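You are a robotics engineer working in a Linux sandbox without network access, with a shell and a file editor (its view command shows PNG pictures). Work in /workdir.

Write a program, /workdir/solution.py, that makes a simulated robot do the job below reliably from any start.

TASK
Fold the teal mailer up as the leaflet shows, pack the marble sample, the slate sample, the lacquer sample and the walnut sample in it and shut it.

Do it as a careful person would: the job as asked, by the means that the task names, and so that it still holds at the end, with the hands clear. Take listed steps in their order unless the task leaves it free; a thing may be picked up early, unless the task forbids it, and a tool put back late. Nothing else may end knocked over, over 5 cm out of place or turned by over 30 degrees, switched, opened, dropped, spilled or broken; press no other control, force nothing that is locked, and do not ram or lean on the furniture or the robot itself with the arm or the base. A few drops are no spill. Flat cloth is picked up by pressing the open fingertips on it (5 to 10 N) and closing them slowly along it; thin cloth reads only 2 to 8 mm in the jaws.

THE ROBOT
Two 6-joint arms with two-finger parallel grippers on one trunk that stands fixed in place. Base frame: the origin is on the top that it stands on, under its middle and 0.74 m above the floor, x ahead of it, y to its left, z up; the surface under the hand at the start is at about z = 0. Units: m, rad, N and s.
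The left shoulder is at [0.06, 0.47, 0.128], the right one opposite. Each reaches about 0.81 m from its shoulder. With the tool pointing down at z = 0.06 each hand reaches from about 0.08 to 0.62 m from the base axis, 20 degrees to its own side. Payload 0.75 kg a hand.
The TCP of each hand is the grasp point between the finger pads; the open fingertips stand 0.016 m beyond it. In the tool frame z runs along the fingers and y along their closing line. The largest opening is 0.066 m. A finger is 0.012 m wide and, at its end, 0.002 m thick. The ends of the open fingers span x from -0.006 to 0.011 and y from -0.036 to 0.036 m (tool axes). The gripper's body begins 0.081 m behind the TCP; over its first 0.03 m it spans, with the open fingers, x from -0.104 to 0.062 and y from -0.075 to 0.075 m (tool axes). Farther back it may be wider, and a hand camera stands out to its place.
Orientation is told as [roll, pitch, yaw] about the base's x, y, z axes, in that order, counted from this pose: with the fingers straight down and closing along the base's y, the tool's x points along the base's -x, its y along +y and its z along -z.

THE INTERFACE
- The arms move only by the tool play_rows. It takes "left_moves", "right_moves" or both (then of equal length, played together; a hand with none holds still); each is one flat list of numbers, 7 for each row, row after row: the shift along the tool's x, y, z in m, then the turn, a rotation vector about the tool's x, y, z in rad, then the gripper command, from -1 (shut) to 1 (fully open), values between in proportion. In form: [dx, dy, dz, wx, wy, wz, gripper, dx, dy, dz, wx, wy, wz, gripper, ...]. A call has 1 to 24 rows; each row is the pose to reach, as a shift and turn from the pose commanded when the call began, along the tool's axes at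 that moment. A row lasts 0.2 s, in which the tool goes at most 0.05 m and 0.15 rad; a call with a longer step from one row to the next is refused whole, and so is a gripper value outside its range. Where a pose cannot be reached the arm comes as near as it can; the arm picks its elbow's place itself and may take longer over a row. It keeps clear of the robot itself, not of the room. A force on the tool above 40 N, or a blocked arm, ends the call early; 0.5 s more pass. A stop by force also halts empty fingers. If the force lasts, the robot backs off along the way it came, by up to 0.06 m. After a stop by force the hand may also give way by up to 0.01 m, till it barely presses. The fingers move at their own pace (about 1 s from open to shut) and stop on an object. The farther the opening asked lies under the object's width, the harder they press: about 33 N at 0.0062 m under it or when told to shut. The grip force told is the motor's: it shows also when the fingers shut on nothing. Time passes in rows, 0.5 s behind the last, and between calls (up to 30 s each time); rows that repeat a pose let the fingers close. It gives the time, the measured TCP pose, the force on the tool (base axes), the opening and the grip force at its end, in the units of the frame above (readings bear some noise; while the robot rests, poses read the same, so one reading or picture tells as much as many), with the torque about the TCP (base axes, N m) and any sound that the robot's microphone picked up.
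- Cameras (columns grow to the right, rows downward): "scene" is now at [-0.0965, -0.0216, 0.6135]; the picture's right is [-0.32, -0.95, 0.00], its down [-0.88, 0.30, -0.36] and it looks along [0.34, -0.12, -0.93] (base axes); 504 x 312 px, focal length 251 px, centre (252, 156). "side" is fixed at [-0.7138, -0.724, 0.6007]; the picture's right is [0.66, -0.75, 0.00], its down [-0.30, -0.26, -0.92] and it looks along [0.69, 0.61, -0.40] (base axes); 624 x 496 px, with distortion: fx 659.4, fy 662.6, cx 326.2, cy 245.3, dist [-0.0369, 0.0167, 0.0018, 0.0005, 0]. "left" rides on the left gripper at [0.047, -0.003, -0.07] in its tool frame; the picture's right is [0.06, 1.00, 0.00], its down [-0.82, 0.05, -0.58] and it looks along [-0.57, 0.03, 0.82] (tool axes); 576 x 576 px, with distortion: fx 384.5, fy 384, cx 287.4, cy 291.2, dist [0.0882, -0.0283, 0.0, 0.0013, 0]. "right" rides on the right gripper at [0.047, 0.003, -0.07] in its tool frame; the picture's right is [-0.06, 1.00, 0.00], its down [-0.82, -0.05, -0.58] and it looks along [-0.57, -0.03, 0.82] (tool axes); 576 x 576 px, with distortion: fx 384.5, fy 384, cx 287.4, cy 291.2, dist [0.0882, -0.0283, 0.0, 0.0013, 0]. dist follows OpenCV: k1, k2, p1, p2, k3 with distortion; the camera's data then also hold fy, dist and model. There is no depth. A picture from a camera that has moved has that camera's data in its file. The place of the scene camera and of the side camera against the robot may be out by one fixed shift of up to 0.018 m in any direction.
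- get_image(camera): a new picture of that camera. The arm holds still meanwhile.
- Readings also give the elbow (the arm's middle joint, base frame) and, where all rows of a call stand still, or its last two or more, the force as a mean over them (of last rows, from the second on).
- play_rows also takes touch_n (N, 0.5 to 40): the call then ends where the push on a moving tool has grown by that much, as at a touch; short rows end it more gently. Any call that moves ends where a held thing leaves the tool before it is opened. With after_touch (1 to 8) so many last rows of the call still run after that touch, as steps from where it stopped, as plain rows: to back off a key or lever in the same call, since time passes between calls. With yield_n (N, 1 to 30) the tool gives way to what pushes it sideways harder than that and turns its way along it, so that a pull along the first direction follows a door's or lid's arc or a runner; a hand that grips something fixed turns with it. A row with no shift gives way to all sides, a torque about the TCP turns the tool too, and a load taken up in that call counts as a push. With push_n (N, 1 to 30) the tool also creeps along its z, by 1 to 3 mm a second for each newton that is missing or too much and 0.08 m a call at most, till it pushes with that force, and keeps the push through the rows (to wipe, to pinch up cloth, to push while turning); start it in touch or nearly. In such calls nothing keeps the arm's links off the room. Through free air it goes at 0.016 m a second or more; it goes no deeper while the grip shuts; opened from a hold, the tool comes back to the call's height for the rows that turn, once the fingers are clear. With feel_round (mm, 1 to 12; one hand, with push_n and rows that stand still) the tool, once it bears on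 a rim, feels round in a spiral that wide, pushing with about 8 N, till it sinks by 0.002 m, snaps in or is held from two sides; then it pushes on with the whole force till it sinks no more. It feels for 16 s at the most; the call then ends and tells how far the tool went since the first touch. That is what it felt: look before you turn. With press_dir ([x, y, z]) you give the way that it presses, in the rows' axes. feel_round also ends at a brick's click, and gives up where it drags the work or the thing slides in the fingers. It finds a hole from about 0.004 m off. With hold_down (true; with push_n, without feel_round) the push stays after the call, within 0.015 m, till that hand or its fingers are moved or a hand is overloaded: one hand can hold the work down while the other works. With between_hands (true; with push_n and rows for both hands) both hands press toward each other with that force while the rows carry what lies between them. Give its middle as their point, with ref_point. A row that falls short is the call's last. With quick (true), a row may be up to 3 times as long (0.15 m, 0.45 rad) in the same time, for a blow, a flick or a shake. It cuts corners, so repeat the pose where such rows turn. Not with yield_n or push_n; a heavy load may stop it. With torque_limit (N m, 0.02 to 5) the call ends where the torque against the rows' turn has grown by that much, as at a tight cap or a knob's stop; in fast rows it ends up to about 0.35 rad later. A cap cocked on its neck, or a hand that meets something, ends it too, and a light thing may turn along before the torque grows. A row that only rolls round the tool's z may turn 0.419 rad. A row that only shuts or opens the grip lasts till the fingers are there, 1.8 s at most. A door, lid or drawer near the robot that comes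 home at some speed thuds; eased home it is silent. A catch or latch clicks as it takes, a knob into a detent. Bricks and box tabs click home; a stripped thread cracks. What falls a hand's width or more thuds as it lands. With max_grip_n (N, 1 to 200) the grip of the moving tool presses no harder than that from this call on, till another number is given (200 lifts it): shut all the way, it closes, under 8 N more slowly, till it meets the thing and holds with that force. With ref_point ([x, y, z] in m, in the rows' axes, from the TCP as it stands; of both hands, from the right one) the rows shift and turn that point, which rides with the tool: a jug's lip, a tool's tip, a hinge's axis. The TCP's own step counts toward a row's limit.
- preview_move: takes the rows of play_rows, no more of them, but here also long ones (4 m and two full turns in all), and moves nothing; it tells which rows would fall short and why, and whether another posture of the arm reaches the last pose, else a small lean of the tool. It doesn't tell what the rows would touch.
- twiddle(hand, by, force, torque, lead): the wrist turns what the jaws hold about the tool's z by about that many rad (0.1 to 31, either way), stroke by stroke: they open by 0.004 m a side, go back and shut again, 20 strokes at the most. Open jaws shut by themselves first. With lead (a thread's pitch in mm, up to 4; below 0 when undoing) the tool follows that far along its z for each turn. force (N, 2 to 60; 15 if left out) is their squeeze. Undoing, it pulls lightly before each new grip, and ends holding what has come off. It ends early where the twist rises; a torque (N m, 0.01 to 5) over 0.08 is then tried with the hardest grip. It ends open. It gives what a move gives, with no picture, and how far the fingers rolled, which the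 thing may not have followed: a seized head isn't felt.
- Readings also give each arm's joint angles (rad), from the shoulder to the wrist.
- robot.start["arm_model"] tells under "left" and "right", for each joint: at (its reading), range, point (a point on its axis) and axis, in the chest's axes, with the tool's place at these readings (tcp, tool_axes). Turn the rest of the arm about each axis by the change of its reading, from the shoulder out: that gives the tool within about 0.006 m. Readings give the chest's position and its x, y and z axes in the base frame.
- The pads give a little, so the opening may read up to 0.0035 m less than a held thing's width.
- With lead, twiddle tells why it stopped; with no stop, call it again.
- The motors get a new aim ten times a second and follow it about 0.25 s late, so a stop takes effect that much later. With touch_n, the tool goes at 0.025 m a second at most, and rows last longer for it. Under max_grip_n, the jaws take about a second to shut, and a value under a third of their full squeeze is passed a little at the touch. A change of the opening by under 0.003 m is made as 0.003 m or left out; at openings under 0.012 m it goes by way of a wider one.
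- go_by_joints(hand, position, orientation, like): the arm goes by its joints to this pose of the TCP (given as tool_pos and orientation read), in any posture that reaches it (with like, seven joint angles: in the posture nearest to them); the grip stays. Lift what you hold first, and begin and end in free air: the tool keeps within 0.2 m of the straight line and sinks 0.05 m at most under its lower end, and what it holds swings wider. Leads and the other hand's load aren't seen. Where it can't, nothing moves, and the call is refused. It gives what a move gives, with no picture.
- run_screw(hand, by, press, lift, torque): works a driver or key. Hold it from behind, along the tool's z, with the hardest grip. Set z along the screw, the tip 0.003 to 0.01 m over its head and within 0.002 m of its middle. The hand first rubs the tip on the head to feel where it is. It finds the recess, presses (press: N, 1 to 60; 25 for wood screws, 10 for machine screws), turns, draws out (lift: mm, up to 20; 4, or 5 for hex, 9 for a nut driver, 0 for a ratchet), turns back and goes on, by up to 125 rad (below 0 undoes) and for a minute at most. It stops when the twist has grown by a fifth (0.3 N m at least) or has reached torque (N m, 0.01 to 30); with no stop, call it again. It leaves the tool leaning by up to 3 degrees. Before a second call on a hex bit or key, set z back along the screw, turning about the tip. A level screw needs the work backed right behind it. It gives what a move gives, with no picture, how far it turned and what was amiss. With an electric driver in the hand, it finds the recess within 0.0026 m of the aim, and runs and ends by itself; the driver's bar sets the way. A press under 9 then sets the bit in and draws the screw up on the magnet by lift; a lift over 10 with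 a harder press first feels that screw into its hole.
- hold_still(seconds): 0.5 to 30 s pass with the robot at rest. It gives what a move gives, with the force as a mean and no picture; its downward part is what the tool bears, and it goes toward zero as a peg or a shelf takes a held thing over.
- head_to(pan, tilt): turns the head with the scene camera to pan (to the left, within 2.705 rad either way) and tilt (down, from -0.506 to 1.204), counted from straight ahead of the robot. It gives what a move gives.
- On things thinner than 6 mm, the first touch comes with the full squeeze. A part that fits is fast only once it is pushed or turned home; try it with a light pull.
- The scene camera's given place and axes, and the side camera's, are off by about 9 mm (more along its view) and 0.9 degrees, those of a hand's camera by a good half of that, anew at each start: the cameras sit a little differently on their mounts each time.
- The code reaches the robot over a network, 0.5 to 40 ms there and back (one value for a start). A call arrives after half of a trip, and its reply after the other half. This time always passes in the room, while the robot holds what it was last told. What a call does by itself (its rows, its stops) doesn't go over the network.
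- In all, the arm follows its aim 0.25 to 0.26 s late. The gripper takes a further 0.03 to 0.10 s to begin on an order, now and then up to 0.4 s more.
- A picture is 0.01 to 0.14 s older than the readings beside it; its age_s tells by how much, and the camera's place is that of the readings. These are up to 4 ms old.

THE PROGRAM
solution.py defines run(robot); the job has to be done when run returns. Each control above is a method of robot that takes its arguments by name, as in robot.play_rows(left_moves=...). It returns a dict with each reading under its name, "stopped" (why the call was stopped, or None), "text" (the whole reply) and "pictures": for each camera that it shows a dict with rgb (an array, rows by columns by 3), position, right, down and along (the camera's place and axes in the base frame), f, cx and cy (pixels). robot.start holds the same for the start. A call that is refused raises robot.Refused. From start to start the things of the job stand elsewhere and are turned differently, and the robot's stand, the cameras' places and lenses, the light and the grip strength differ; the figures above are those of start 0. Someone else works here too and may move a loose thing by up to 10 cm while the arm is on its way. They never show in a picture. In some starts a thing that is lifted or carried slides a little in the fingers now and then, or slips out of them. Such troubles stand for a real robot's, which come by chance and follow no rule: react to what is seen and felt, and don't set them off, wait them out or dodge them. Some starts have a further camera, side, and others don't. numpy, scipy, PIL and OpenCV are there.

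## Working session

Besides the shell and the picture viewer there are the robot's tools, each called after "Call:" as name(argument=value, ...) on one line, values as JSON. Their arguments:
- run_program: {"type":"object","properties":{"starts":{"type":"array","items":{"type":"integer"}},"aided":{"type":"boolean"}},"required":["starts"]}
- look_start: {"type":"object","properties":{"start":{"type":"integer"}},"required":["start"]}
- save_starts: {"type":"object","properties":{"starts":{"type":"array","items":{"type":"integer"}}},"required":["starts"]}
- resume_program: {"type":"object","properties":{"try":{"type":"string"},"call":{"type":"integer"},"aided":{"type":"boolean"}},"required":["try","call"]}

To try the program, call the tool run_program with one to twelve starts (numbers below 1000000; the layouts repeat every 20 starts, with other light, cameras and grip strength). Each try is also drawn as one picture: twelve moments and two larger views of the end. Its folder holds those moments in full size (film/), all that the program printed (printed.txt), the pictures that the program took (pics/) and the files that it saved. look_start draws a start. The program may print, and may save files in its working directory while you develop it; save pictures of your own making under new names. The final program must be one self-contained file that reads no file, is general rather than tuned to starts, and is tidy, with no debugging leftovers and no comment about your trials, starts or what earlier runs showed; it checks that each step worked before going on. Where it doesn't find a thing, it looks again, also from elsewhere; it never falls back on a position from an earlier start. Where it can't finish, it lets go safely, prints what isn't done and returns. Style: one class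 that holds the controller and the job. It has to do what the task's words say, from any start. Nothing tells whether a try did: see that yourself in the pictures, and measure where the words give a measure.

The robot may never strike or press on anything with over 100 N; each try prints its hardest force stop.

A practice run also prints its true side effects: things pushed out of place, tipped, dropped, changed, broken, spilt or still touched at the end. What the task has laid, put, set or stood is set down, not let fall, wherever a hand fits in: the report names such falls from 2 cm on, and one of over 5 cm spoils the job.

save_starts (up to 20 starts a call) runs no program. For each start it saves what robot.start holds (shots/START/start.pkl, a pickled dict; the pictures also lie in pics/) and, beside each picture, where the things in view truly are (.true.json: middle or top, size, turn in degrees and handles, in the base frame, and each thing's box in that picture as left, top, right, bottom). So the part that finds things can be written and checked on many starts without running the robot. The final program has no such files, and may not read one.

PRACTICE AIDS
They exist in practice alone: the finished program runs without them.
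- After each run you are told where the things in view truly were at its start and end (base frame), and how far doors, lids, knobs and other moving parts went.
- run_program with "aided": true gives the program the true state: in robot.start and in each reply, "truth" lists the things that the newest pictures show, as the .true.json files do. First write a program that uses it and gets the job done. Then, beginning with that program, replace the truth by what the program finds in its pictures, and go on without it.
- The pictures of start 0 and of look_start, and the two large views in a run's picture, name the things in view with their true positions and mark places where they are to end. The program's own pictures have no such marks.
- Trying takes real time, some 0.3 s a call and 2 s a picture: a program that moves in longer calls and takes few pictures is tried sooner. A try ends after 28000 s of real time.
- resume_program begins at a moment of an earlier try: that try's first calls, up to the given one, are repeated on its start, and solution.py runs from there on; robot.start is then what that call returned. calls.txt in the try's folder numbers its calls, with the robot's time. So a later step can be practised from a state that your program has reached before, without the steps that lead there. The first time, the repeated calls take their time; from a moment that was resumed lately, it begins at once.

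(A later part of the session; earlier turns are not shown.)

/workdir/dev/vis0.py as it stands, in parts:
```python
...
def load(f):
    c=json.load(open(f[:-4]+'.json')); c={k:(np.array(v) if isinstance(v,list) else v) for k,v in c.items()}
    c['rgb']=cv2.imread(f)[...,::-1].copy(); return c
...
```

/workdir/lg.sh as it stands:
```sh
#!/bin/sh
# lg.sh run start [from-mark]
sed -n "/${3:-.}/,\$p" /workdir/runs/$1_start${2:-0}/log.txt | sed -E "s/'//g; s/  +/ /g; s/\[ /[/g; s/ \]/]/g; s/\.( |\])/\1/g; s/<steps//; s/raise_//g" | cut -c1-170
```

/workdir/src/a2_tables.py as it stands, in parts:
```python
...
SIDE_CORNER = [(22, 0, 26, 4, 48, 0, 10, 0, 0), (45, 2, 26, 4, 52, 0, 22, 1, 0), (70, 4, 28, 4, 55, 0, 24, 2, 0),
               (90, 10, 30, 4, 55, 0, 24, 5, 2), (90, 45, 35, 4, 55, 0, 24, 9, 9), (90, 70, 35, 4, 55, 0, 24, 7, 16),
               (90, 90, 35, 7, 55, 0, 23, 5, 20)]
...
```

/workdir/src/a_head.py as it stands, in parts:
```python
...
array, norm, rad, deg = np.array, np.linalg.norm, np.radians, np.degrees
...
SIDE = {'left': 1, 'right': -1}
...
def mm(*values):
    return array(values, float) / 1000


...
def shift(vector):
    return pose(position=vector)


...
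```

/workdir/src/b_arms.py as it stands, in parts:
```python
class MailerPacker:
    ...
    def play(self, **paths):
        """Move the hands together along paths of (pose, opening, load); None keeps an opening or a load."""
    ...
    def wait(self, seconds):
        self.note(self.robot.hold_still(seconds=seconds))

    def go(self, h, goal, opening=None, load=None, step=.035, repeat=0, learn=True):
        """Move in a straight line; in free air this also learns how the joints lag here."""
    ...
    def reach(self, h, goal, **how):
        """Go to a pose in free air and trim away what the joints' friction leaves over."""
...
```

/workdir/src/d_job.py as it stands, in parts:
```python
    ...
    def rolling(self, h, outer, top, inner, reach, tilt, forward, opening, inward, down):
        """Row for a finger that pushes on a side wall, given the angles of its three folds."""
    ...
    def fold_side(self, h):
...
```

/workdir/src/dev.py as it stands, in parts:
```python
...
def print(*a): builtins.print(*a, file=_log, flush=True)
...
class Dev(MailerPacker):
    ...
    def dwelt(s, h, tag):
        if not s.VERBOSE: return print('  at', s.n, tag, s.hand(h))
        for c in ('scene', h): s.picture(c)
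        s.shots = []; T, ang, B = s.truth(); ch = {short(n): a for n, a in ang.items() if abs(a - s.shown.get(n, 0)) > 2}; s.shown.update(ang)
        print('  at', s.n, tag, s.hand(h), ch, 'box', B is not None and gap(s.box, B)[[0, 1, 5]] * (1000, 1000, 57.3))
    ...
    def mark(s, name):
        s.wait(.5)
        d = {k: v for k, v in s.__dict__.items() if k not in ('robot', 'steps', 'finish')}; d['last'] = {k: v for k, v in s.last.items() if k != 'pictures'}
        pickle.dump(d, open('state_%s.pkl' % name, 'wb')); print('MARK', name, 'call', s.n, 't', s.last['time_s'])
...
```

```bash
cd /workdir; for s in 13 9 10 15; do echo "== $s"; ./lg.sh 070 $s 'MARK fold_in_the_right_ears' | sed -n '1,/MARK fold_the_right_wall/p' | head -44; done
```

```text
== 13
MARK fold_in_the_right_ears call 282 t 416.6
L 286 carry<hold_for [254 211 0] e [-2.2 2.2 0.6] s76 rfe 91(-6) 
L 292 approach<pry [252 208 0] e [-4.1 -0.7 0.6] s59 r72 rfe 91(-10) 
 bear bear<pry z -0.2 r tip [-22.7 -222.3 25.4] err [0 -0.5 -0.2] F 14 w 64.3
 at 298 slid r tip [-20.8 -214.3 26.2] err [1.2 -1.6 0.6] F 15 w 65.4
 at 299 slid r tip [-20.9 -211.7 26.1] err [1.1 -1 0.5] F 13 w 65.4
 at 300 slid r tip [-20.8 -209.3 26.1] err [1.2 -0.6 0.5] F 13 w 65.4
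 at 301 slid r tip [-20.7 -208.1 26] err [1.3 -1.5 0.4] F 16 w 65.4
L 306 pry<start_side [255 215 1] e [-2.5 0.5 0.5] s74 r85 riwa 19(-2) rfe 91(-10) 
L 309 carry<hold_for [270 191 -1] e [-1.4 2.8 0.5] s78 rfe 91(-9) 
L 316 approach<straighten_back_wall [270 191 -1] e [-1.5 3.2 0.9] s79 r71 
L 322 straighten_back_wall<start_side [270 191 -1] e [-1.3 3.4 1] s78 r86 bwa 89(+1) 
L 326 approach<start_side [269 191 -1] e [-2.4 2.9 0.6] s77 r88 rfe 91(-7) 
 at 332 (0, 6, 42) r tip [-15.7 -204 28.1] err [2.3 -1.2 -4.8] F 5 w 0.0
 at 333 (20, 11, 50) r tip [-18.1 -172 67.3] err [-0 -0.3 -2.5] F 8 w 0.0
 at 334 (50, 12, 52) r tip [-18.8 -127.8 88] err [-0.7 -1.5 -6.7] F 8 w 0.0
 at 335 (70, 12, 52) r tip [-19.8 -92.8 92.7] err [-1.6 -0.1 -6] F 8 w 0.0
L 339 start_side<fold_side [271 194 0] e [-2.5 0.9 0.5] s73 r92 riwa 38(-6) rowa 27(-0) rfe 91(-7) 
 at 348 (45, 2, 26) r tip [-18.4 -157.4 42.3] err [1 -0.5 -3.4] F 2 w 21.9
 at 349 (70, 4, 28) r tip [-18.9 -128.9 60.2] err [1.1 0.4 -1.4] F 8 w 25.0
 at 350 (90, 10, 30) r tip [-18.9 -102.4 63.4] err [1.1 0.1 -2] F 13 w 25.0
 at 351 (90, 45, 35) r tip [-19.6 -94.5 59.4] err [0.4 2.2 -2.3] F 13 w 25.8
 at 352 (90, 70, 35) r tip [-20.4 -93.6 52] err [-0.4 1 -5.4] F 18 w 25.3
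 at 353 (90, 90, 35) r tip [-20.3 -93.4 51.5] err [-0.3 -1.7 -0.6] F 32 w 25.1
L 355 roll_side<fold_side [272 195 0] e [-1.3 2.3 0.6] s82 rwat 68(+22) rowa 87(-2) rfe 91(-7) riwa 65(-29) 
 !! 356 roll<fold_side stopped in row 6 (right hand): the held thing left the tool
 at 357 (90, 89, 37) r tip [-21.6 -91.7 44.2] err [-4.3 -0.9 -6.4] F 5 w 23.2
 at 358 (90, 88, 42) r tip [-18.3 -85.5 46.8] err [-5.3 2 -2.7] F 16 w 25.4
 at 359 (90, 88, 50) r tip [-13.4 -78.4 39.3] err [-2.9 2.6 6.1] F 24 w 36.8
 !! 360 roll<fold_side stopped in row 4 (right hand): the held thing left the tool
 at 361 (90, 90, 68) r tip [-10.1 -85.1 36.8] err [-0.4 3.3 4.1] F 14 w 21.8
 at 362 pinched r tip [-15 -91 39] err [-5.4 4 3.2] F 15 w 13.3
 at 363 level r tip [-14 -92.9 36.9] err [-4.3 2 4.5] F 18 w 8.2
 at 364 dragged r tip [-14.1 -93.3 29] err [-4.3 1.6 6.6] F 16 w 8.6
 at 367 pinched r tip [-15.9 -92.4 34.9] err [-6.3 2.7 -0.8] F 15 w 13.8
 at 368 level r tip [-13.6 -94.7 33.7] err [-3.9 0.4 1.2] F 15 w 8.2
 at 369 dragged r tip [-13.1 -94.3 30.7] err [-3.4 0.9 8.2] F 19 w 8.6
 at 372 pinched r tip [-14.2 -93.1 33.7] err [-4.5 2.1 -2] F 18 w 13.8
 at 373 level r tip [-13.1 -95.2 33.6] err [-3.4 -0.1 1.1] F 14 w 8.2
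 at 374 dragged r tip [-12.8 -95 31.3] err [-3.1 -0 8.8] F 18 w 8.5
 at 377 pinched r tip [-14 -92.9 37.9] err [-4.5 2.2 2.2] F 18 w 13.3
 at 378 level r tip [-11.9 -94.6 36.4] err [-2.3 0.4 3.9] F 15 w 8.2
 at 379 dragged r tip [-11.2 -94.4 33.8] err [-1.6 0.5 11.3] F 18 w 8.5
L 385 fold_side [271 194 -1] e [-1.8 1.8 0.8] s88 r81 riwa 73(-6) rwat 40(+6) rfe 89(-5) rowa 52(-0) 
== 9
MARK fold_in_the_right_ears call 278 t 405.0
L 281 carry<hold_for [255 211 -1] e [0.7 0.4 -0.1] s76 rfe 91(-7) 
L 287 approach<pry [254 211 -1] e [-0.3 0.3 -0.3] s75 r79 rfe 91(-11) 
 bear bear<pry z 1.7 r tip [-24.1 -222.4 27.1] err [0.1 -0.2 -0.3] F 12 w 64.8
 at 294 slid r tip [-20.7 -211.9 27.4] err [1.2 0.7 -0.1] F 10 w 65.8
 at 295 slid r tip [-20.6 -210.3 27.5] err [1.3 0.3 0] F 19 w 66.0
 at 296 slid r tip [-20.8 -209.9 27.5] err [1.2 -1.3 0.1] F 24 w 66.0
 at 297 slid r tip [-19.7 -209.1 27.3] err [2.2 -2.5 -0.1] F 28 w 66.0
L 302 pry<start_side [254 212 0] e [-1 -1.3 -0.2] s70 r80 riwa 27(-3) rfe 91(-9) 
L 305 carry<hold_for [270 193 -1] e [0.6 2.5 -0] s79 rfe 91(-9) 
L 312 approach<straighten_back_wall [267 192 -2] e [0.8 1.2 0.2] s74 r76 rfe 91(-9) 
L 318 straighten_back_wall<start_side [267 193 -2] e [0.3 1.7 0.3] s76 r53 bwa 89(+1) 
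L 322 approach<start_side [266 192 -2] e [-0.4 0.6 -0.1] s78 r79 rfe 91(-9) 
 at 328 (0, 6, 42) r tip [-18.5 -204.2 29.6] err [-0.4 -1.4 -3.3] F 4 w 0.0
 at 329 (20, 11, 50) r tip [-19.4 -171.6 67.7] err [-1.2 0.1 -2.2] F 7 w 0.0
 at 330 (50, 12, 52) r tip [-19 -125.8 91.1] err [-0.7 0.6 -3.5] F 8 w 0.0
 at 331 (70, 12, 52) r tip [-19 -93.7 94.6] err [-0.8 -1 -4.1] F 7 w 0.0
L 335 start_side<fold_side [266 192 -2] e [0.2 0.3 -0.3] s78 r90 riwa 36(-5) rowa 28(-1) rfe 91(-9) 
 at 341 (45, 2, 26) r tip [-21.2 -155.5 41.8] err [-1.7 1.4 -3.9] F 2 w 22.8
 at 342 (70, 4, 28) r tip [-20.7 -129.8 59.7] err [-0.7 -0.6 -2] F 7 w 22.8
 at 343 (90, 10, 30) r tip [-20.7 -103 63.6] err [-0.6 -0.4 -1.8] F 14 w 22.6
 at 344 (90, 45, 35) r tip [-20.5 -96.3 58.8] err [-0.4 0.4 -2.9] F 15 w 23.5
 at 345 (90, 70, 35) r tip [-19.8 -94.8 56.2] err [0.2 -0.2 -1.2] F 28 w 23.8
 at 346 (90, 90, 35) r tip [-19.1 -93.7 55.6] err [0.9 -2.2 3.3] F 34 w 24.5
L 348 roll_side<fold_side [267 195 -1] e [0.5 -0.4 -0] s81 rwat 90(+0) rowa 91(-0) rfe 105(-23) riwa 22(+14) rbe 102(-20) 
 at 349 (90, 89, 37) r tip [-20.8 -89.3 46.6] err [-3.5 1.3 -4.1] F 10 w 24.2
 at 350 (90, 88, 42) r tip [-20.4 -85.7 40.7] err [-7.3 2.2 -8.7] F 12 w 25.4
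 at 351 (90, 88, 50) r tip [-18.8 -79.7 23.4] err [-8.1 1.7 -9.7] F 7 w 36.5
 at 352 (90, 90, 68) r tip [-18.4 -86.1 21.6] err [-8.4 2.6 -11] F 12 w 24.5
 at 353 pinched r tip [-18.9 -92.9 25] err [-9.1 2.5 -10.6] F 19 w 15.1
 at 356 pinched r tip [-12.5 -94.3 27.4] err [-2.8 1.1 -8.2] F 18 w 14.6
 at 359 pinched r tip [-11.1 -94.4 29.9] err [-1.5 1.1 -5.7] F 18 w 14.2
 at 360 level r tip [-11.6 -97.3 27.9] err [-1.9 -1.8 -4.6] F 15 w 8.4
 !! 361 pinch_side<fold_side heard: click, click
 at 361 dragged r tip [-11.4 -97.3 25.4] err [-1.6 -2 3] F 19 w 9.1
L 365 fold_side [263 192 -2] e [1.2 0.5 -0.1] s76 r81 rwat 80(+2) rfe 90(+0) riwa 100(-2) rbe 90(+0) 
MARK fold_the_right_wall call 366 t 524.1
== 10
MARK fold_in_the_right_ears call 284 t 418.6
L 286 carry<hold_for [256 213 0] e [4.4 5.8 0.6] s74 rfe 90(-6) 
L 292 approach<pry [255 212 0] e [3.4 4.8 0.5] s75 r76 rfe 90(-11) 
 bear bear<pry z 1.4 r tip [-21.8 -219.9 26.9] err [0.1 -0.2 -0.2] F 11 w 63.7
 at 298 slid r tip [-21 -212.2 27.6] err [1 0.4 0.5] F 11 w 65.3
 at 299 slid r tip [-21.6 -210.9 27.5] err [0.4 -0.2 0.3] F 11 w 65.5
 at 300 slid r tip [-21.7 -210.5 27.4] err [0.3 -1.8 0.4] F 19 w 65.5
 at 301 slid r tip [-21.3 -210 27.4] err [0.7 -3.3 0.3] F 24 w 65.5
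L 306 pry<start_side [255 214 1] e [2.9 3.6 0.3] s67 r81 riwa 25(-3) rfe 90(-9) 
L 309 carry<hold_for [272 193 0] e [4.8 6.1 0.3] s74 rfe 90(-9) 
L 316 approach<straighten_back_wall [271 192 0] e [3.7 5.7 0.7] s72 r68 
L 322 straighten_back_wall<start_side [271 192 0] e [3.8 5.9 0.7] s74 r79 bwa 88(+1) 
L 326 approach<start_side [272 192 0] e [4 5.9 0.2] s75 r84 rfe 90(-8) 
 at 332 (0, 6, 42) r tip [-19.1 -201.6 30.2] err [-1 1.1 -2.7] F 5 w 0.0
 at 333 (20, 11, 50) r tip [-21.2 -170.5 67.3] err [-3 1.1 -2.6] F 6 w 0.0
 at 334 (50, 12, 52) r tip [-22.7 -125.6 91.4] err [-4.4 0.7 -3.4] F 7 w 0.0
 at 335 (70, 12, 52) r tip [-23.5 -91.3 96] err [-5.2 1.4 -2.8] F 7 w 0.0
L 339 start_side<fold_side [273 196 1] e [4.3 4.5 0.4] s77 r50 riwa 33(-2) rowa 35(-2) rfe 90(-8) 
L 343 carry<hold_for [270 189 -1] e [4.8 5.5 0.5] s78 rfe 90(-8) 
 at 352 (45, 2, 26) r tip [-19.9 -156 44.1] err [-0.4 0.8 -1.7] F 3 w 22.9
 at 353 (70, 4, 28) r tip [-20.9 -128.7 61.6] err [-0.9 0.5 -0.1] F 7 w 22.9
 at 354 (90, 10, 30) r tip [-20.9 -102.8 64.5] err [-0.9 -0.3 -1] F 13 w 22.6
 at 355 (90, 45, 35) r tip [-22 -94 60.4] err [-1.8 2.6 -1.3] F 11 w 24.2
 at 356 (90, 70, 35) r tip [-22 -94.2 50] err [-1.9 0.5 -7.2] F 13 w 25.2
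 at 357 (90, 90, 35) r tip [-21.6 -92.5 48.9] err [-1.6 -0.9 -3.3] F 23 w 26.5
L 359 roll_side<fold_side [270 190 -1] e [5 5.3 0.6] s78 rwat 98(-8) rowa 90(-5) riwa 39(-3) rbe 93(-9) 
 at 360 (90, 89, 37) r tip [-23.2 -90.7 42.6] err [-5.8 0.1 -8] F 9 w 26.5
 at 361 (90, 88, 42) r tip [-23.3 -87.3 38.5] err [-10.2 0.6 -10.9] F 13 w 26.8
 at 362 (90, 88, 50) r tip [-18.1 -81 22.2] err [-7.4 0.4 -10.9] F 16 w 36.9
 at 363 (90, 90, 68) r tip [-17.6 -87.1 21.2] err [-7.7 1.6 -11.4] F 9 w 25.0
 at 364 pinched r tip [-19.1 -93.2 25.1] err [-9.3 2.2 -10.5] F 18 w 15.3
 at 367 pinched r tip [-13.9 -94.6 26.4] err [-4.2 0.8 -9.2] F 19 w 15.1
 at 370 pinched r tip [-11.2 -94.5 28.9] err [-1.6 0.9 -6.7] F 19 w 15.1
 at 373 pinched r tip [-12.3 -94.7 27.3] err [-2.6 0.7 -8.3] F 18 w 15.1
L 379 fold_side [266 188 -3] e [3.5 6.1 0.6] s72 r91 riwa 62(+4) rwat 54(-4) rowa 52(+0) rbe 87(-3) rfe 89(-8) 
Trying to fold the right wall: the right wall springs open again.
L 388 regroup [267 186 -2] e [2.9 4.5 0.5] s69 l52 r89 riwa 62(-5) rfe 89(-8) rwat 54(+5) 
L 393 regroup [268 187 -2] e [4.5 5.2 0.8] s84 
L 397 approach<grip_front_wall [268 187 -2] e [4 5 0.7] s83 l58 rfe 89(-9) 
L 402 grip_front_wall<hold_for [270 187 -2] e [4 5.1 0.5] s83 bwa 85(-0) rfe 89(-9) 
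 RAW out of reach, approached as far as the arm can: row 6 (row 6: joint 5 at its end (1 is at the shoulder); short by 0.004 m and 0.087 rad) / right joints allow a turn 
 !! 406 roll_side<fold_side right hand short: row 6 (row 6: joint 5 at its end (1 is at the shoulder); short by 0.004 m and 0.087 rad)
 at 415 (45, 2, 26) r tip [-19.7 -156.6 44.2] err [-0.3 0.3 -1.5] F 4 w 23.1
 at 416 (70, 4, 28) r tip [-21.2 -127.8 63.3] err [-1.2 1.4 1.6] F 7 w 23.1
== 15
MARK fold_in_the_right_ears call 285 t 429.2
L 290 carry<hold_for [256 212 0] e [0.3 0.3 0.2] s76 rfe 91(-5) 
L 296 approach<pry [255 212 0] e [-0.3 0.5 0.1] s73 r80 rfe 91(-11) 
 bear bear<pry z 0.2 r tip [-22.2 -219.1 25.7] err [0.3 -0.1 -0.1] F 7 w 64.4
 at 303 slid r tip [-21.7 -212 26.6] err [0.3 0.6 0.6] F 10 w 65.7
 at 304 slid r tip [-21.7 -211.7 26.6] err [0.3 -1.1 0.6] F 18 w 65.9
 at 305 slid r tip [-21.6 -211.5 26.6] err [0.4 -2.9 0.6] F 29 w 66.0
L 310 pry<start_side [257 214 1] e [0.2 -0.5 0.2] s73 r86 riwa 26(-3) rfe 91(-10) 
L 313 carry<hold_for [272 192 0] e [1 1.1 0.3] s75 rfe 91(-9) 
L 320 approach<straighten_back_wall [271 192 0] e [0.8 0.9 0.6] s78 r68 rfe 91(-9) 
L 326 straighten_back_wall<start_side [272 192 0] e [1.5 1.4 0.8] s75 r91 bwa 89(+0) 
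L 330 approach<start_side [272 192 0] e [0.9 1.5 0.4] s74 r90 rfe 91(-9) 
 at 336 (0, 6, 42) r tip [-15.9 -200.2 31.3] err [2.2 2.5 -1.7] F 4 w 0.0
 at 337 (20, 11, 50) r tip [-19.6 -169 69.6] err [-1.5 2.6 -0.3] F 6 w 0.0
 at 338 (50, 12, 52) r tip [-20.8 -124.9 93] err [-2.5 1.4 -1.8] F 7 w 0.0
 at 339 (70, 12, 52) r tip [-21.2 -91.1 97.6] err [-3 1.6 -1.2] F 8 w 0.0
L 343 start_side<fold_side [274 194 1] e [0.5 -0.4 0] s74 r86 riwa 34(-4) rowa 31(+1) rfe 91(-8) 
 at 352 (45, 2, 26) r tip [-20.7 -156.1 41.3] err [-1.2 0.8 -4.4] F 3 w 21.6
 at 353 (70, 4, 28) r tip [-20.8 -127.5 59.6] err [-0.7 1.7 -2.2] F 6 w 24.6
 at 354 (90, 10, 30) r tip [-20.8 -103.1 62.9] err [-0.8 -0.6 -2.6] F 17 w 24.3
 at 355 (90, 45, 35) r tip [-20.9 -94.5 58.2] err [-0.8 2.2 -3.5] F 9 w 25.4
 at 356 (90, 70, 35) r tip [-21.7 -93.6 50] err [-1.7 1 -7.3] F 15 w 25.1
 at 357 (90, 90, 35) r tip [-21.7 -93.4 49.8] err [-1.6 -1.8 -2.3] F 32 w 25.0
L 359 roll_side<fold_side [275 196 1] e [1.3 0.5 0.5] s77 rwat 90(-0) rowa 88(+0) rfe 89(-6) riwa 45(-9) 
 !! 360 roll<fold_side stopped in row 6 (right hand): the held thing left the tool
 at 361 (90, 89, 37) r tip [-23.9 -91.2 41.6] err [-6.5 -0.3 -8.8] F 6 w 24.8
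 at 362 (90, 88, 42) r tip [-19.1 -87.3 44.1] err [-6.2 0.5 -5.3] F 18 w 24.8
 at 363 (90, 88, 50) r tip [-14.2 -78.8 41.7] err [-3.8 2.3 8.5] F 17 w 38.7
 !! 364 roll<fold_side stopped in row 6 (right hand): the held thing left the tool
 at 365 (90, 90, 68) r tip [-9.4 -85.7 38.7] err [0.2 2.6 6] F 11 w 22.0
 at 366 pinched r tip [-13 -91.3 42.9] err [-3.5 3.7 7.1] F 13 w 13.3
 at 367 level r tip [-14.4 -93.8 40] err [-4.7 1.3 7.5] F 21 w 8.7
 !! 368 pinch_side<fold_side heard: click, click
 at 368 dragged r tip [-14.4 -93.7 37.7] err [-4.7 1.2 15.2] F 25 w 9.0
L 372 fold_side [278 198 3] e [0.9 -0.2 0.4] s73 r88 rwat 80(+2) riwa 99(-1) 
MARK fold_the_right_wall call 373 t 544.9
```

```bash
cd /workdir; ls runs/070_start13 | head -40; sed -n 352,362p runs/070_start13/calls.txt | cut -c1-400
```

```text
calls.txt
film
film.png
log.txt
looks.pkl
pics
printed.txt
solution.py
state_calibrate_the_left_arm.pkl
state_calibrate_the_right_arm.pkl
state_find_the_mailer.pkl
state_fold_in_the_right_ears.pkl
state_fold_the_right_wall.pkl
state_raise_the_back_wall.pkl
state_raise_the_front_wall.pkl
state_take_the_hands_away.pkl
352 500.1 s play_rows
353 501.8 s play_rows
354 510.3 s hold_still
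355 510.3 s get_image
356 512.6 s play_rows
357 513.3 s play_rows
358 515.0 s play_rows
359 516.7 s play_rows
360 518.3 s play_rows
361 519.9 s play_rows
362 522.2 s play_rows
```

```bash
cd /workdir; cat > /tmp/lags.py <<'E'
import pickle,sys,numpy as np
np.set_printoptions(precision=0,suppress=True,linewidth=200)
for st in sys.argv[1:]:
    print('start',st)
    seen=set()
    for m in ('calibrate_the_right_arm','fold_in_the_right_ears','fold_the_right_wall','fold_in_the_left_ears','fold_the_left_wall','bring_the_mailer_to_the_samples','pack_the_marble_sample','pack_the_walnut_sample'):
        try: d=pickle.load(open(f'runs/070_start{st}/state_{m}.pkl','rb'))
        except Exception as e: continue
        L=[l for l in d['arm']['right'].lags if l[0].tobytes() not in seen]
        seen|={l[0].tobytes() for l in L}
        if L:
            w=np.array([l[1] for l in L],float); x=np.array([l[2] for l in L])
            print(' ',m,len(L),(w*x).sum(0)/np.maximum(w.sum(0),1e-9)*1000, 'sd',x.std(0)*1000)
E
python3 /tmp/lags.py 9 15 16 17; grep -c 'held thing' runs/070_start*/log.txt
```

```text
start 9
  calibrate_the_right_arm 6 [ 0.  0. -8. 14. -6.  0.] sd [ 4.  6. 11.  5.  6.  6.]
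  fold_in_the_right_ears 10 [ -0. -11. -10.   9.   3.  -5.] sd [ 4.  5.  8. 12.  6.  8.]
  fold_the_right_wall 13 [  2. -16. -12.   4.   4.  -3.] sd [4. 7. 4. 9. 6. 9.]
  fold_in_the_left_ears 1 [  0. -20. -20.   5.   5.  -4.] sd [0. 0. 0. 0. 0. 0.]
  pack_the_marble_sample 4 [-2.  1. -1.  2. -1. -0.] sd [2. 7. 6. 3. 5. 2.]
  pack_the_walnut_sample 12 [-0. -1.  4. -3.  1.  5.] sd [3. 9. 8. 4. 7. 8.]
start 15
  calibrate_the_right_arm 7 [  0.   0. -38.  16.  -0. -13.] sd [ 3.  7. 14.  5.  6.  5.]
  fold_in_the_right_ears 9 [  3. -15. -11.   9.   1.  -1.] sd [ 3.  3.  6. 12.  4.  8.]
  fold_the_right_wall 9 [  4. -14. -11.   8.   3.  -3.] sd [ 8.  6.  8. 14.  5. 14.]
  fold_in_the_left_ears 1 [  0.   6. -16.   1.   8.   0.] sd [0. 0. 0. 0. 0. 0.]
  pack_the_marble_sample 4 [-1.  3. -7. 11.  7. -1.] sd [4. 4. 2. 8. 6. 6.]
  pack_the_walnut_sample 12 [-1.  2. -4.  4.  9.  4.] sd [ 5.  7.  7.  6. 11.  9.]
start 16
  calibrate_the_right_arm 7 [ 0.  0.  0. 17. -4.  0.] sd [3. 6. 9. 3. 5. 4.]
  fold_in_the_right_ears 9 [  1. -10.  -7.  -2.  -3.  -2.] sd [2. 7. 7. 7. 3. 6.]
  fold_the_right_wall 14 [  4. -16.  -7.  12.   1.  -9.] sd [ 5.  6.  6. 15.  4. 17.]
  fold_in_the_left_ears 1 [-1.  1. -2. -1. -6.  5.] sd [0. 0. 0. 0. 0. 0.]
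  pack_the_marble_sample 4 [-2.  1. -5.  7.  9. -2.] sd [2. 7. 3. 4. 7. 4.]
  pack_the_walnut_sample 12 [-1.  1. -3.  2. 10.  2.] sd [3. 7. 6. 6. 7. 8.]
start 17
  calibrate_the_right_arm 7 [ 0.  0.  7. 16. -3.  0.] sd [3. 5. 5. 5. 6. 7.]
  fold_in_the_right_ears 10 [ 1. -9. -2.  7. -5. -3.] sd [ 3.  4.  7. 14.  9. 11.]
  fold_the_right_wall 9 [ 1.  4. -3.  3.  0. -5.] sd [ 9.  7. 12. 11.  7.  7.]
  fold_in_the_left_ears 1 [  0.  -6.  14.   9. -16.  -8.] sd [0. 0. 0. 0. 0. 0.]
  pack_the_marble_sample 4 [ 6.  5. -4. -5.  9.  8.] sd [ 3. 10.  8.  2. 10.  2.]
  pack_the_walnut_sample 14 [4. 6. 1. 5. 4. 4.] sd [ 6. 10. 14.  7. 10. 10.]
runs/070_start0/log.txt:2
runs/070_start10/log.txt:1
runs/070_start11/log.txt:4
runs/070_start13/log.txt:3
runs/070_start14/log.txt:1
runs/070_start15/log.txt:3
runs/070_start16/log.txt:3
runs/070_start17/log.txt:3
runs/070_start18/log.txt:3
runs/070_start19/log.txt:4
runs/070_start8/log.txt:1
runs/070_start9/log.txt:2
```

```bash
cd /workdir/src; cp -r /workdir/src /workdir/dev/src_070 2>/dev/null; cat > mkx.sh <<'E'
#!/bin/sh
# mkx.sh: dev build plus the experiment in /workdir/src/x.py (which defines run)
cd /workdir/src; cat a_head.py a2_tables.py b_arms.py c_eyes.py d_job.py $(ls e_*.py 2>/dev/null) dev.py x.py > ../solution.py; python3 -m py_compile ../solution.py
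E
chmod +x mkx.sh
cat > x.py <<'E'
class Xp(Dev):
    VERBOSE = True
    def roll_side(s, h):
        s.mark('corner')
        first, opening, _ = s.rolling(h, *SIDE_CORNER[0])
        outside = shift(s.box[:3, :3] @ mm(0, SIDE[h] * 10, 0)) @ first
        s.go(h, outside, opening); s.reach(h, first)
        for a, b in zip(SIDE_CORNER, SIDE_CORNER[1:]):
            K = np.linspace(a, b, 7)[1:]
            for part in (np.split(K, 3) if a[0] == 90 else [K]):
                s.play(**{h: [s.rolling(h, *k) for k in part]}); s.dwelt(h, str(part[-1][:3]))
        s.wait(8); s.dwelt(h, 'waited')
        raise SystemExit
def run(robot):
    s = Xp(robot, ('070_start13', 'fold_in_the_right_ears'))
    try: s.fold_side('right')
    except SystemExit: pass
E
./mkx.sh
```

```text
(no output)
```

Call:
resume_program(try="070_start13", call=282, aided=true)

```text
start 13: the program ran to its end; ended at 519 s after 124 calls; force stops 2, the hardest at 40 N; side effects: mailer front is still touched; mailer right side is still touched; mailer right roll is still touched; mailer right inner is still touched; picture: runs/071_start13/film.png
truly, at the start (base frame, m): teal mailer middle [0.139, 0.148, 0.002], turned -106.0 degrees; marble sample middle [0.068, -0.225, 0.014], turned -120.0 degrees; teal mailer inside top [0.143, 0.147, 0.003], turned -106.0 degrees; slate sample middle [0.105, -0.341, 0.014], turned -120.0 degrees; lacquer sample middle [0.025, -0.29, 0.014], turned -126.0 degrees; walnut sample middle [0.147, -0.276, 0.014], turned -126.0 degrees; teal mailer right lid wing middle [0.288, -0.008, 0.002], turned to 0.0 degrees (shut 90.0, open 0.0); teal mailer right back ear middle [0.195, 0.005, 0.002], turned to 0.0 degrees (shut 90.0,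 open 0.0); teal mailer lid middle [0.317, 0.098, 0.002], turned to -0.0 degrees (shut 90.0, open 0.0); teal mailer tuck flap middle [0.401, 0.075, 0.002], turned to -0.0 degrees (shut 90.0, open 0.0); teal mailer back wall middle [0.229, 0.123, 0.002], turned to -0.0 degrees (shut 90.0, open 0.0); teal mailer right outer wall middle [0.104, 0.023, 0.002], turned to 0.0 degrees (shut 90.0, open 0.0); teal mailer right wall top middle [0.095, -0.011, 0.002], turned to 0.0 degrees (shut 90.0, open 0.0); mailer leaflet middle [0.558, 0.026, 0.133], turned -86.0 degrees; teal mailer right inner wall middle [0.086, -0.044, 0.002], turned to 0.0 degrees (shut 90.0, open 0.0); teal mailer left lid wing middle [0.348, 0.204, 0.002], turned to 0.0 degrees (shut 90.0, open 0.0)
truly, at the end (base frame, m): teal mailer middle [0.273, 0.191, 0.002], turned -91.0 degrees; marble sample middle [0.068, -0.225, 0.014], turned -120.0 degrees; teal mailer inside top [0.277, 0.191, 0.003], turned -91.0 degrees; slate sample middle [0.105, -0.341, 0.014], turned -120.0 degrees; lacquer sample middle [0.025, -0.29, 0.014], turned -126.0 degrees; walnut sample middle [0.147, -0.276, 0.014], turned -126.0 degrees; teal mailer right wall top middle [0.271, 0.094, 0.065], turned to 90.2 degrees (shut 90.0, open 0.0); teal mailer right outer wall middle [0.271, 0.092, 0.033], turned to 88.1 degrees (shut 90.0, open 0.0); teal mailer right inner wall middle [0.272, 0.118, 0.041], turned to 50.0 degrees (shut 90.0, open 0.0); teal mailer right back ear middle [0.307, 0.095, 0.033], turned to 89.4 degrees (shut 90.0, open 0.0); teal mailer front wall middle [0.211, 0.192, 0.033], turned to 88.9 degrees (shut 90.0, open 0.0); teal mailer left front ear middle [0.206, 0.314, 0.032], turned to -12.6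 degrees (shut 90.0, open 0.0); teal mailer right lid wing middle [0.336, 0.08, 0.125], turned to 1.4 degrees (shut 90.0, open 0.0); teal mailer left outer wall middle [0.275, 0.321, 0.002], turned to 0.7 degrees (shut 90.0, open 0.0); teal mailer left wall top middle [0.275, 0.356, 0.002], turned to -0.0 degrees (shut 90.0, open 0.0); teal mailer back wall middle [0.336, 0.19, 0.033], turned to 87.6 degrees (shut 90.0, open 0.0)
truly, parts that move: teal mailer right lid wing turns from 90 (shut) to 0 (open) degrees: 0 at the start, 0 to 4.6 on the way, 1.4 at the end; teal mailer right back ear turns from 90 (shut) to 0 (open) degrees: 0 at the start, -36.6 to 155.5 on the way, 89.4 at the end; teal mailer lid turns from 90 (shut) to 0 (open) degrees: -0 at the start, -6.5 to 1.5 on the way, 1.5 at the end; teal mailer tuck flap turns from 90 (shut) to 0 (open) degrees: -0 at the start, -1.3 to 0.6 on the way, -1.3 at the end; teal mailer back wall turns from 90 (shut) to 0 (open) degrees: -0 at the start, -0 to 149.6 on the way, 87.6 at the end; teal mailer right outer wall turns from 90 (shut) to 0 (open) degrees: 0 at the start, -0.1 to 90.5 on the way, 88.1 at the end; teal mailer right wall top turns from 90 (shut) to 0 (open) degrees: 0 at the start, -1.3 to 90.2 on the way, 90.2 at the end; teal mailer right inner wall turns from 90 (shut) to 0 (open) degrees: 0 at the start, 0 to 72.8 on the way, 50 at the end
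```

```bash
cd /workdir; ./lg.sh 071 13 | tail -32
```

```text
L 292 approach<pry [251 208 -1] e [-3.7 -0.5 0.6] s60 r69 rfe 91(-10) 
 bear bear<pry z -0.1 r tip [-21.8 -222.5 25.3] err [0.1 -0.5 -0.3] F 10 w 63.8
 at 300 slid r tip [-20.3 -214.8 26] err [1.6 -2.2 0.4] F 18 w 65.4 {} box [3.5 0.7 -0.6]
 at 303 slid r tip [-20.3 -211.2 26.2] err [1.6 -0.6 0.5] F 8 w 65.4 {} box [3.5 0.7 -0.6]
 at 306 slid r tip [-20.3 -208.6 26.3] err [1.6 -0.1 0.6] F 8 w 65.4 {} box [3.5 0.7 -0.6]
 at 309 slid r tip [-20.3 -208.1 26.3] err [1.6 -1.5 0.6] F 16 w 65.4 {} box [3.5 0.7 -0.6]
L 314 pry<start_side [254 216 1] e [-2.8 0.7 0.3] s74 r83 riwa 20(-1) rfe 91(-10) 
L 320 carry<hold_for [270 189 -2] e [-0.9 3.2 0.3] s74 rfe 91(-10) 
 route approach<straighten_back_wall right cost 0.0 ends 32 25
L 327 approach<straighten_back_wall [269 189 -1] e [-1.5 3.4 0.5] s76 r69 
L 333 straighten_back_wall<start_side [270 189 -1] e [-1 3.4 0.6] s77 r87 bwa 89(+1) 
 route approach<start_side right cost 0.0 ends 36 -5
L 337 approach<start_side [269 189 -2] e [-1.8 2.8 0.4] s79 r89 
 at 345 (0, 6, 42) r tip [-14.1 -203.4 29.9] err [3.9 -0.7 -3] F 4 w 0.0 {riwa: 38.6, rwat: 7.8} box [4.4 2 1]
 at 348 (20, 11, 50) r tip [-17.7 -173.3 65] err [0.4 -1.6 -4.8] F 7 w 0.0 {riwa: 45.2, rwat: 11.7, rowa: 18.8} box [4.4 1.8 1]
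 at 351 (50, 12, 52) r tip [-19.4 -127.4 88] err [-1.3 -1 -6.6] F 7 w 0.0 {riwa: 57.0, rwat: 13.8, rowa: 45.2} box [4.4 1.8 1]
 at 354 (70, 12, 52) r tip [-20.3 -93.1 92.1] err [-2.1 -0.3 -6.6] F 8 w 0.0 {riwa: 60.0, rowa: 66.1} box [4.4 1.8 1]
L 358 start_side<fold_side [271 192 0] e [-2.5 1.6 0.5] s76 r88 riwa 38(-9) rwat 1(+7) rowa 26(-0) rfe 91(-8) 
MARK corner call 362 t 490.6
 at 370 [45 2 26] r tip [-18 -157.8 43.4] err [1.4 -0.9 -2.3] F 2 w 21.9 {rowa: 44.9} box [2.2 -1.7 -0.5]
 at 373 [70 4 28] r tip [-18.7 -130.3 60.3] err [1.3 -1 -1.3] F 7 w 24.8 {rowa: 69.9} box [2.2 -1.7 -0.5]
 at 376 [90 10 30] r tip [-18.3 -103.2 63.8] err [1.6 -0.6 -1.6] F 11 w 25.0 {rwat: 5.7, rowa: 90.4, rbe: 90.1} box [1.9 -1.6 -0.7]
 at 379 [90 21.7 31.7] r tip [-18.3 -100.7 63] err [1.7 -0.3 -1.6] F 15 w 25.1 {rwat: 14.7, riwa: 52.7, rbe: 93.3} box [1.9 -1.6 -0.7]
 at 382 [90 33.3 33.3] r tip [-18.4 -97.5 62] err [1.6 0.9 -1.3] F 12 w 25.6 {rwat: 21.3, riwa: 58.8} box [1.9 -1.6 -0.7]
 at 385 [90 45 35] r tip [-19 -95.3 61.4] err [1 1.4 -0.4] F 13 w 23.8 {rwat: 24.6, riwa: 70.1} box [1.9 -1.6 -0.7]
 at 388 [90 53.3 35] r tip [-19 -94.2 57.6] err [1 1.6 -2.7] F 12 w 24.2 {rwat: 44.7, riwa: 72.8, rbe: 89.6} box [1.9 -1.6 -0.7]
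 at 391 [90 61.7 35] r tip [-19.6 -94.1 53.4] err [0.4 1 -5.4] F 12 w 24.5 {rwat: 62.5, rowa: 87.6, riwa: 66.8} box [1.9 -1.6 -0.7]
 at 394 [90 70 35] r tip [-19.7 -94.1 51.1] err [0.3 0.6 -6.1] F 16 w 24.8 {rwat: 80.5, riwa: 52.4} box [1.9 -1.6 -0.7]
 at 397 [90 76.7 35] r tip [-19.6 -93.8 50.3] err [0.4 -0.4 -5.4] F 16 w 24.8 {rwat: 85.4, riwa: 50.3} box [1.9 -1.6 -0.7]
 at 400 [90 83.3 35] r tip [-19.5 -93.5 50] err [0.5 -1.1 -4] F 21 w 24.8 {} box [1.9 -1.4 -0.7]
 at 403 [90 90 35] r tip [-19.7 -92.9 49.8] err [0.3 -1.2 -2.3] F 29 w 24.6 {rwat: 89.3} box [1.9 -1.4 -0.7]
 at 406 waited r tip [-19.6 -92.4 49.7] err [0.4 -0.7 -2.4] F 26 w 24.6 {} box [1.9 -1 -0.8]
```

```bash
cd /workdir; ls runs/070_start13/pics | grep -E '^(3[3-9]|4[0-9])' | grep png | tr '\n' ' '; echo; ls runs/071_start13/pics | grep png | tail -8; ./lg.sh 070 13 'Trying to fold the right' | head -60 | cut -c1-130
```

```text
333_scene.png 334_right.png 337_scene.png 343_scene.png 344_right.png 349_scene.png 350_right.png 353_scene.png 354_right.png 366_scene.png 367_right.png 383_scene.png 413_scene.png 414_right.png 421_scene.png 422_left.png 423_right.png 426_scene.png 429_scene.png 430_left.png 435_scene.png 453_scene.png 482_scene.png 483_right.png 490_scene.png 491_left.png 492_right.png 495_scene.png 497_scene.png 498_left.png 
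437_scene.png
438_right.png
440_scene.png
441_right.png
443_scene.png
444_right.png
446_scene.png
447_right.png
Trying to fold the right wall: the right wall springs open again.
L 394 regroup [271 194 -2] e [-1.9 2.1 0.5] s83 l91 r87 riwa 73(-15) rwat 40(+15) rfe 89(-5) 
L 397 regroup [272 194 -2] e [-1.2 2.4 0.7] s84 bwa 86(-0) 
L 401 approach<grip_front_wall [271 194 -2] e [-1.7 2.2 0.5] s84 l76 rfe 89(-5) 
L 406 grip_front_wall<hold_for [274 194 -1] e [-1.7 2.2 0.5] s88 rfe 89(-5) 
 at 417 (45, 2, 26) r tip [-18.7 -152.8 51] err [0.8 3.9 5.1] F 2 w 23.0
 at 418 (70, 4, 28) r tip [-20.9 -124.7 72.7] err [-0.9 4.4 10.8] F 6 w 23.0
 at 419 (90, 10, 30) r tip [-21.1 -96.4 81.4] err [-1.2 5.9 15.6] F 8 w 22.6
 at 420 (90, 45, 35) r tip [-21.9 -90.7 76.2] err [-1.9 5.8 14.2] F 16 w 24.3
 at 421 (90, 70, 35) r tip [-21.9 -89.4 75.9] err [-1.8 4.9 18.2] F 28 w 23.5
 at 422 (90, 90, 35) r tip [-21.2 -88.5 75.4] err [-1.2 2.8 22.8] F 38 w 22.9
 !! 423 wait<roll_side stopped (right hand): the force on the tool passed its limit at 40 N (the readings are from after the stop)
L 424 roll_side<fold_side [275 198 -1] e [-1.2 1.6 0.9] s85 rwat 48(+42) rowa 88(+0) riwa 67(-31) rfe 117(-34) 
 !! 425 roll<fold_side stopped in row 6 (right hand): the held thing left the tool
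 at 426 (90, 89, 37) r tip [-20.9 -87.9 52.7] err [-3.6 2.7 2] F 9 w 25.3
 at 427 (90, 88, 42) r tip [-19.5 -83.7 49.9] err [-6.5 3.9 0.4] F 14 w 25.8
 at 428 (90, 88, 50) r tip [-13 -76.8 41.5] err [-2.5 4.3 8.3] F 18 w 37.4
 at 429 (90, 90, 68) r tip [-10.9 -83.9 39.6] err [-1.2 4.4 7] F 3 w 22.4
 at 430 pinched r tip [-14 -90.2 40.4] err [-4.4 5 4.7] F 17 w 13.0
 at 431 level r tip [-13.8 -92.6 38] err [-4.1 2.4 5.5] F 14 w 8.2
 at 432 dragged r tip [-13.5 -92.7 35.5] err [-3.8 2.3 13] F 18 w 8.6
 at 435 pinched r tip [-14.6 -91.1 37.1] err [-5 4.1 1.4] F 21 w 13.4
 at 436 level r tip [-12.1 -93 35.9] err [-2.4 2 3.4] F 13 w 8.2
 at 437 dragged r tip [-12.3 -93.2 33.6] err [-2.6 1.8 11.1] F 19 w 8.5
 at 440 pinched r tip [-12.1 -90.7 39.2] err [-2.5 4.3 3.5] F 18 w 13.1
 at 441 level r tip [-12.3 -93 37.4] err [-2.6 2 4.9] F 14 w 8.2
 at 442 dragged r tip [-11.6 -93.1 32.3] err [-1.9 1.8 9.8] F 18 w 9.0
 at 445 pinched r tip [-12.5 -91.4 36.8] err [-2.9 3.9 1.1] F 18 w 13.4
 at 446 level r tip [-11.1 -93.1 35.9] err [-1.5 2.1 3.4] F 15 w 8.0
 at 447 dragged r tip [-11.1 -92.8 34.5] err [-1.4 2.1 12] F 16 w 8.3
L 453 fold_side [274 198 -2] e [-1.9 1.7 0.6] s84 r78 riwa 74(-5) rfe 89(-7) rwat 39(+5) rowa 52(-0) 
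Trying to fold the right wall: the right wall springs open again.
L 462 regroup [275 199 -2] e [-1.6 2.1 0.4] s78 l84 r86 riwa 74(-13) rwat 39(+14) rfe 89(-7) 
L 465 regroup [275 199 -2] e [-1.2 2.7 0.6] s84 
L 468 approach<grip_front_wall [275 199 -2] e [-1.6 2.4 0.6] s84 l76 rfe 89(-7) 
L 474 grip_front_wall<hold_for [278 199 -1] e [-1.7 2.5 0.7] s86 rfe 89(-7) 
L 477 carry<hold_for [272 190 0] e [-0.9 2.1 0.7] s88 rfe 89(-7) 
 at 488 (45, 2, 26) r tip [-18.9 -154.5 46.9] err [0.6 2.3 1.1] F 3 w 23.0
 at 489 (70, 4, 28) r tip [-19.6 -126.2 68.3] err [0.3 2.9 6.5] F 7 w 23.0
 at 490 (90, 10, 30) r tip [-20.8 -97.9 75.1] err [-0.8 4.5 9.4] F 7 w 23.0
 at 491 (90, 45, 35) r tip [-26.3 -94 58.4] err [-6.2 2.8 -3.2] F 7 w 23.4
 at 492 (90, 70, 35) r tip [-26.3 -92.3 53.6] err [-6.2 2.3 -3.6] F 14 w 24.6
 at 493 (90, 90, 35) r tip [-26 -91 53.7] err [-5.8 0.6 1.5] F 26 w 25.3
L 495 roll_side<fold_side [272 191 0] e [-0.7 1.9 0.7] s81 rwat 60(+30) rfe 91(-7) rowa 90(-1) riwa 82(-46) rbe 90(-6) 
 at 496 (90, 89, 37) r tip [-23.8 -89.5 51.7] err [-6.4 1.1 1] F 15 w 24.2
 at 497 (90, 88, 42) r tip [-19.5 -85.3 50.1] err [-6.6 2.3 0.6] F 12 w 24.5
 at 498 (90, 88, 50) r tip [-12.1 -78.4 41.7] err [-1.7 2.6 8.5] F 18 w 36.6
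 at 499 (90, 90, 68) r tip [-9.7 -85.1 40.1] err [-0.1 3.2 7.5] F 7 w 21.8
 at 500 pinched r tip [-14.4 -91 39.3] err [-4.8 4 3.6] F 15 w 13.3
 at 501 level r tip [-14.4 -93.8 37.6] err [-4.8 1.2 5.1] F 12 w 8.2
 at 502 dragged r tip [-13.3 -93.7 33.4] err [-3.7 1.3 10.9] F 19 w 8.3
 at 505 pinched r tip [-13.2 -92 36.9] err [-3.7 3.1 1.2] F 18 w 13.4
 at 506 level r tip [-13.3 -94.7 36.1] err [-3.7 0.2 3.6] F 13 w 8.2
 at 507 dragged r tip [-12.3 -94.5 32.9] err [-2.6 0.6 10.4] F 18 w 8.6
 at 510 pinched r tip [-11.9 -92.2 38.6] err [-2.4 2.9 2.8] F 18 w 13.3
 at 511 level r tip [-11.1 -94.3 36.8] err [-1.4 0.9 4.3] F 9 w 8.0
 at 512 dragged r tip [-11.2 -94.3 34.3] err [-1.6 0.6 11.8] F 17 w 8.6
 at 515 pinched r tip [-11.6 -92.1 40.6] err [-2.2 3 4.8] F 18 w 13.0
 at 516 level r tip [-12.2 -94.6 38.4] err [-2.6 0.5 5.9] F 13 w 8.2
 at 517 dragged r tip [-11.8 -94.3 35.8] err [-2.2 0.6 13.3] F 19 w 8.3
```

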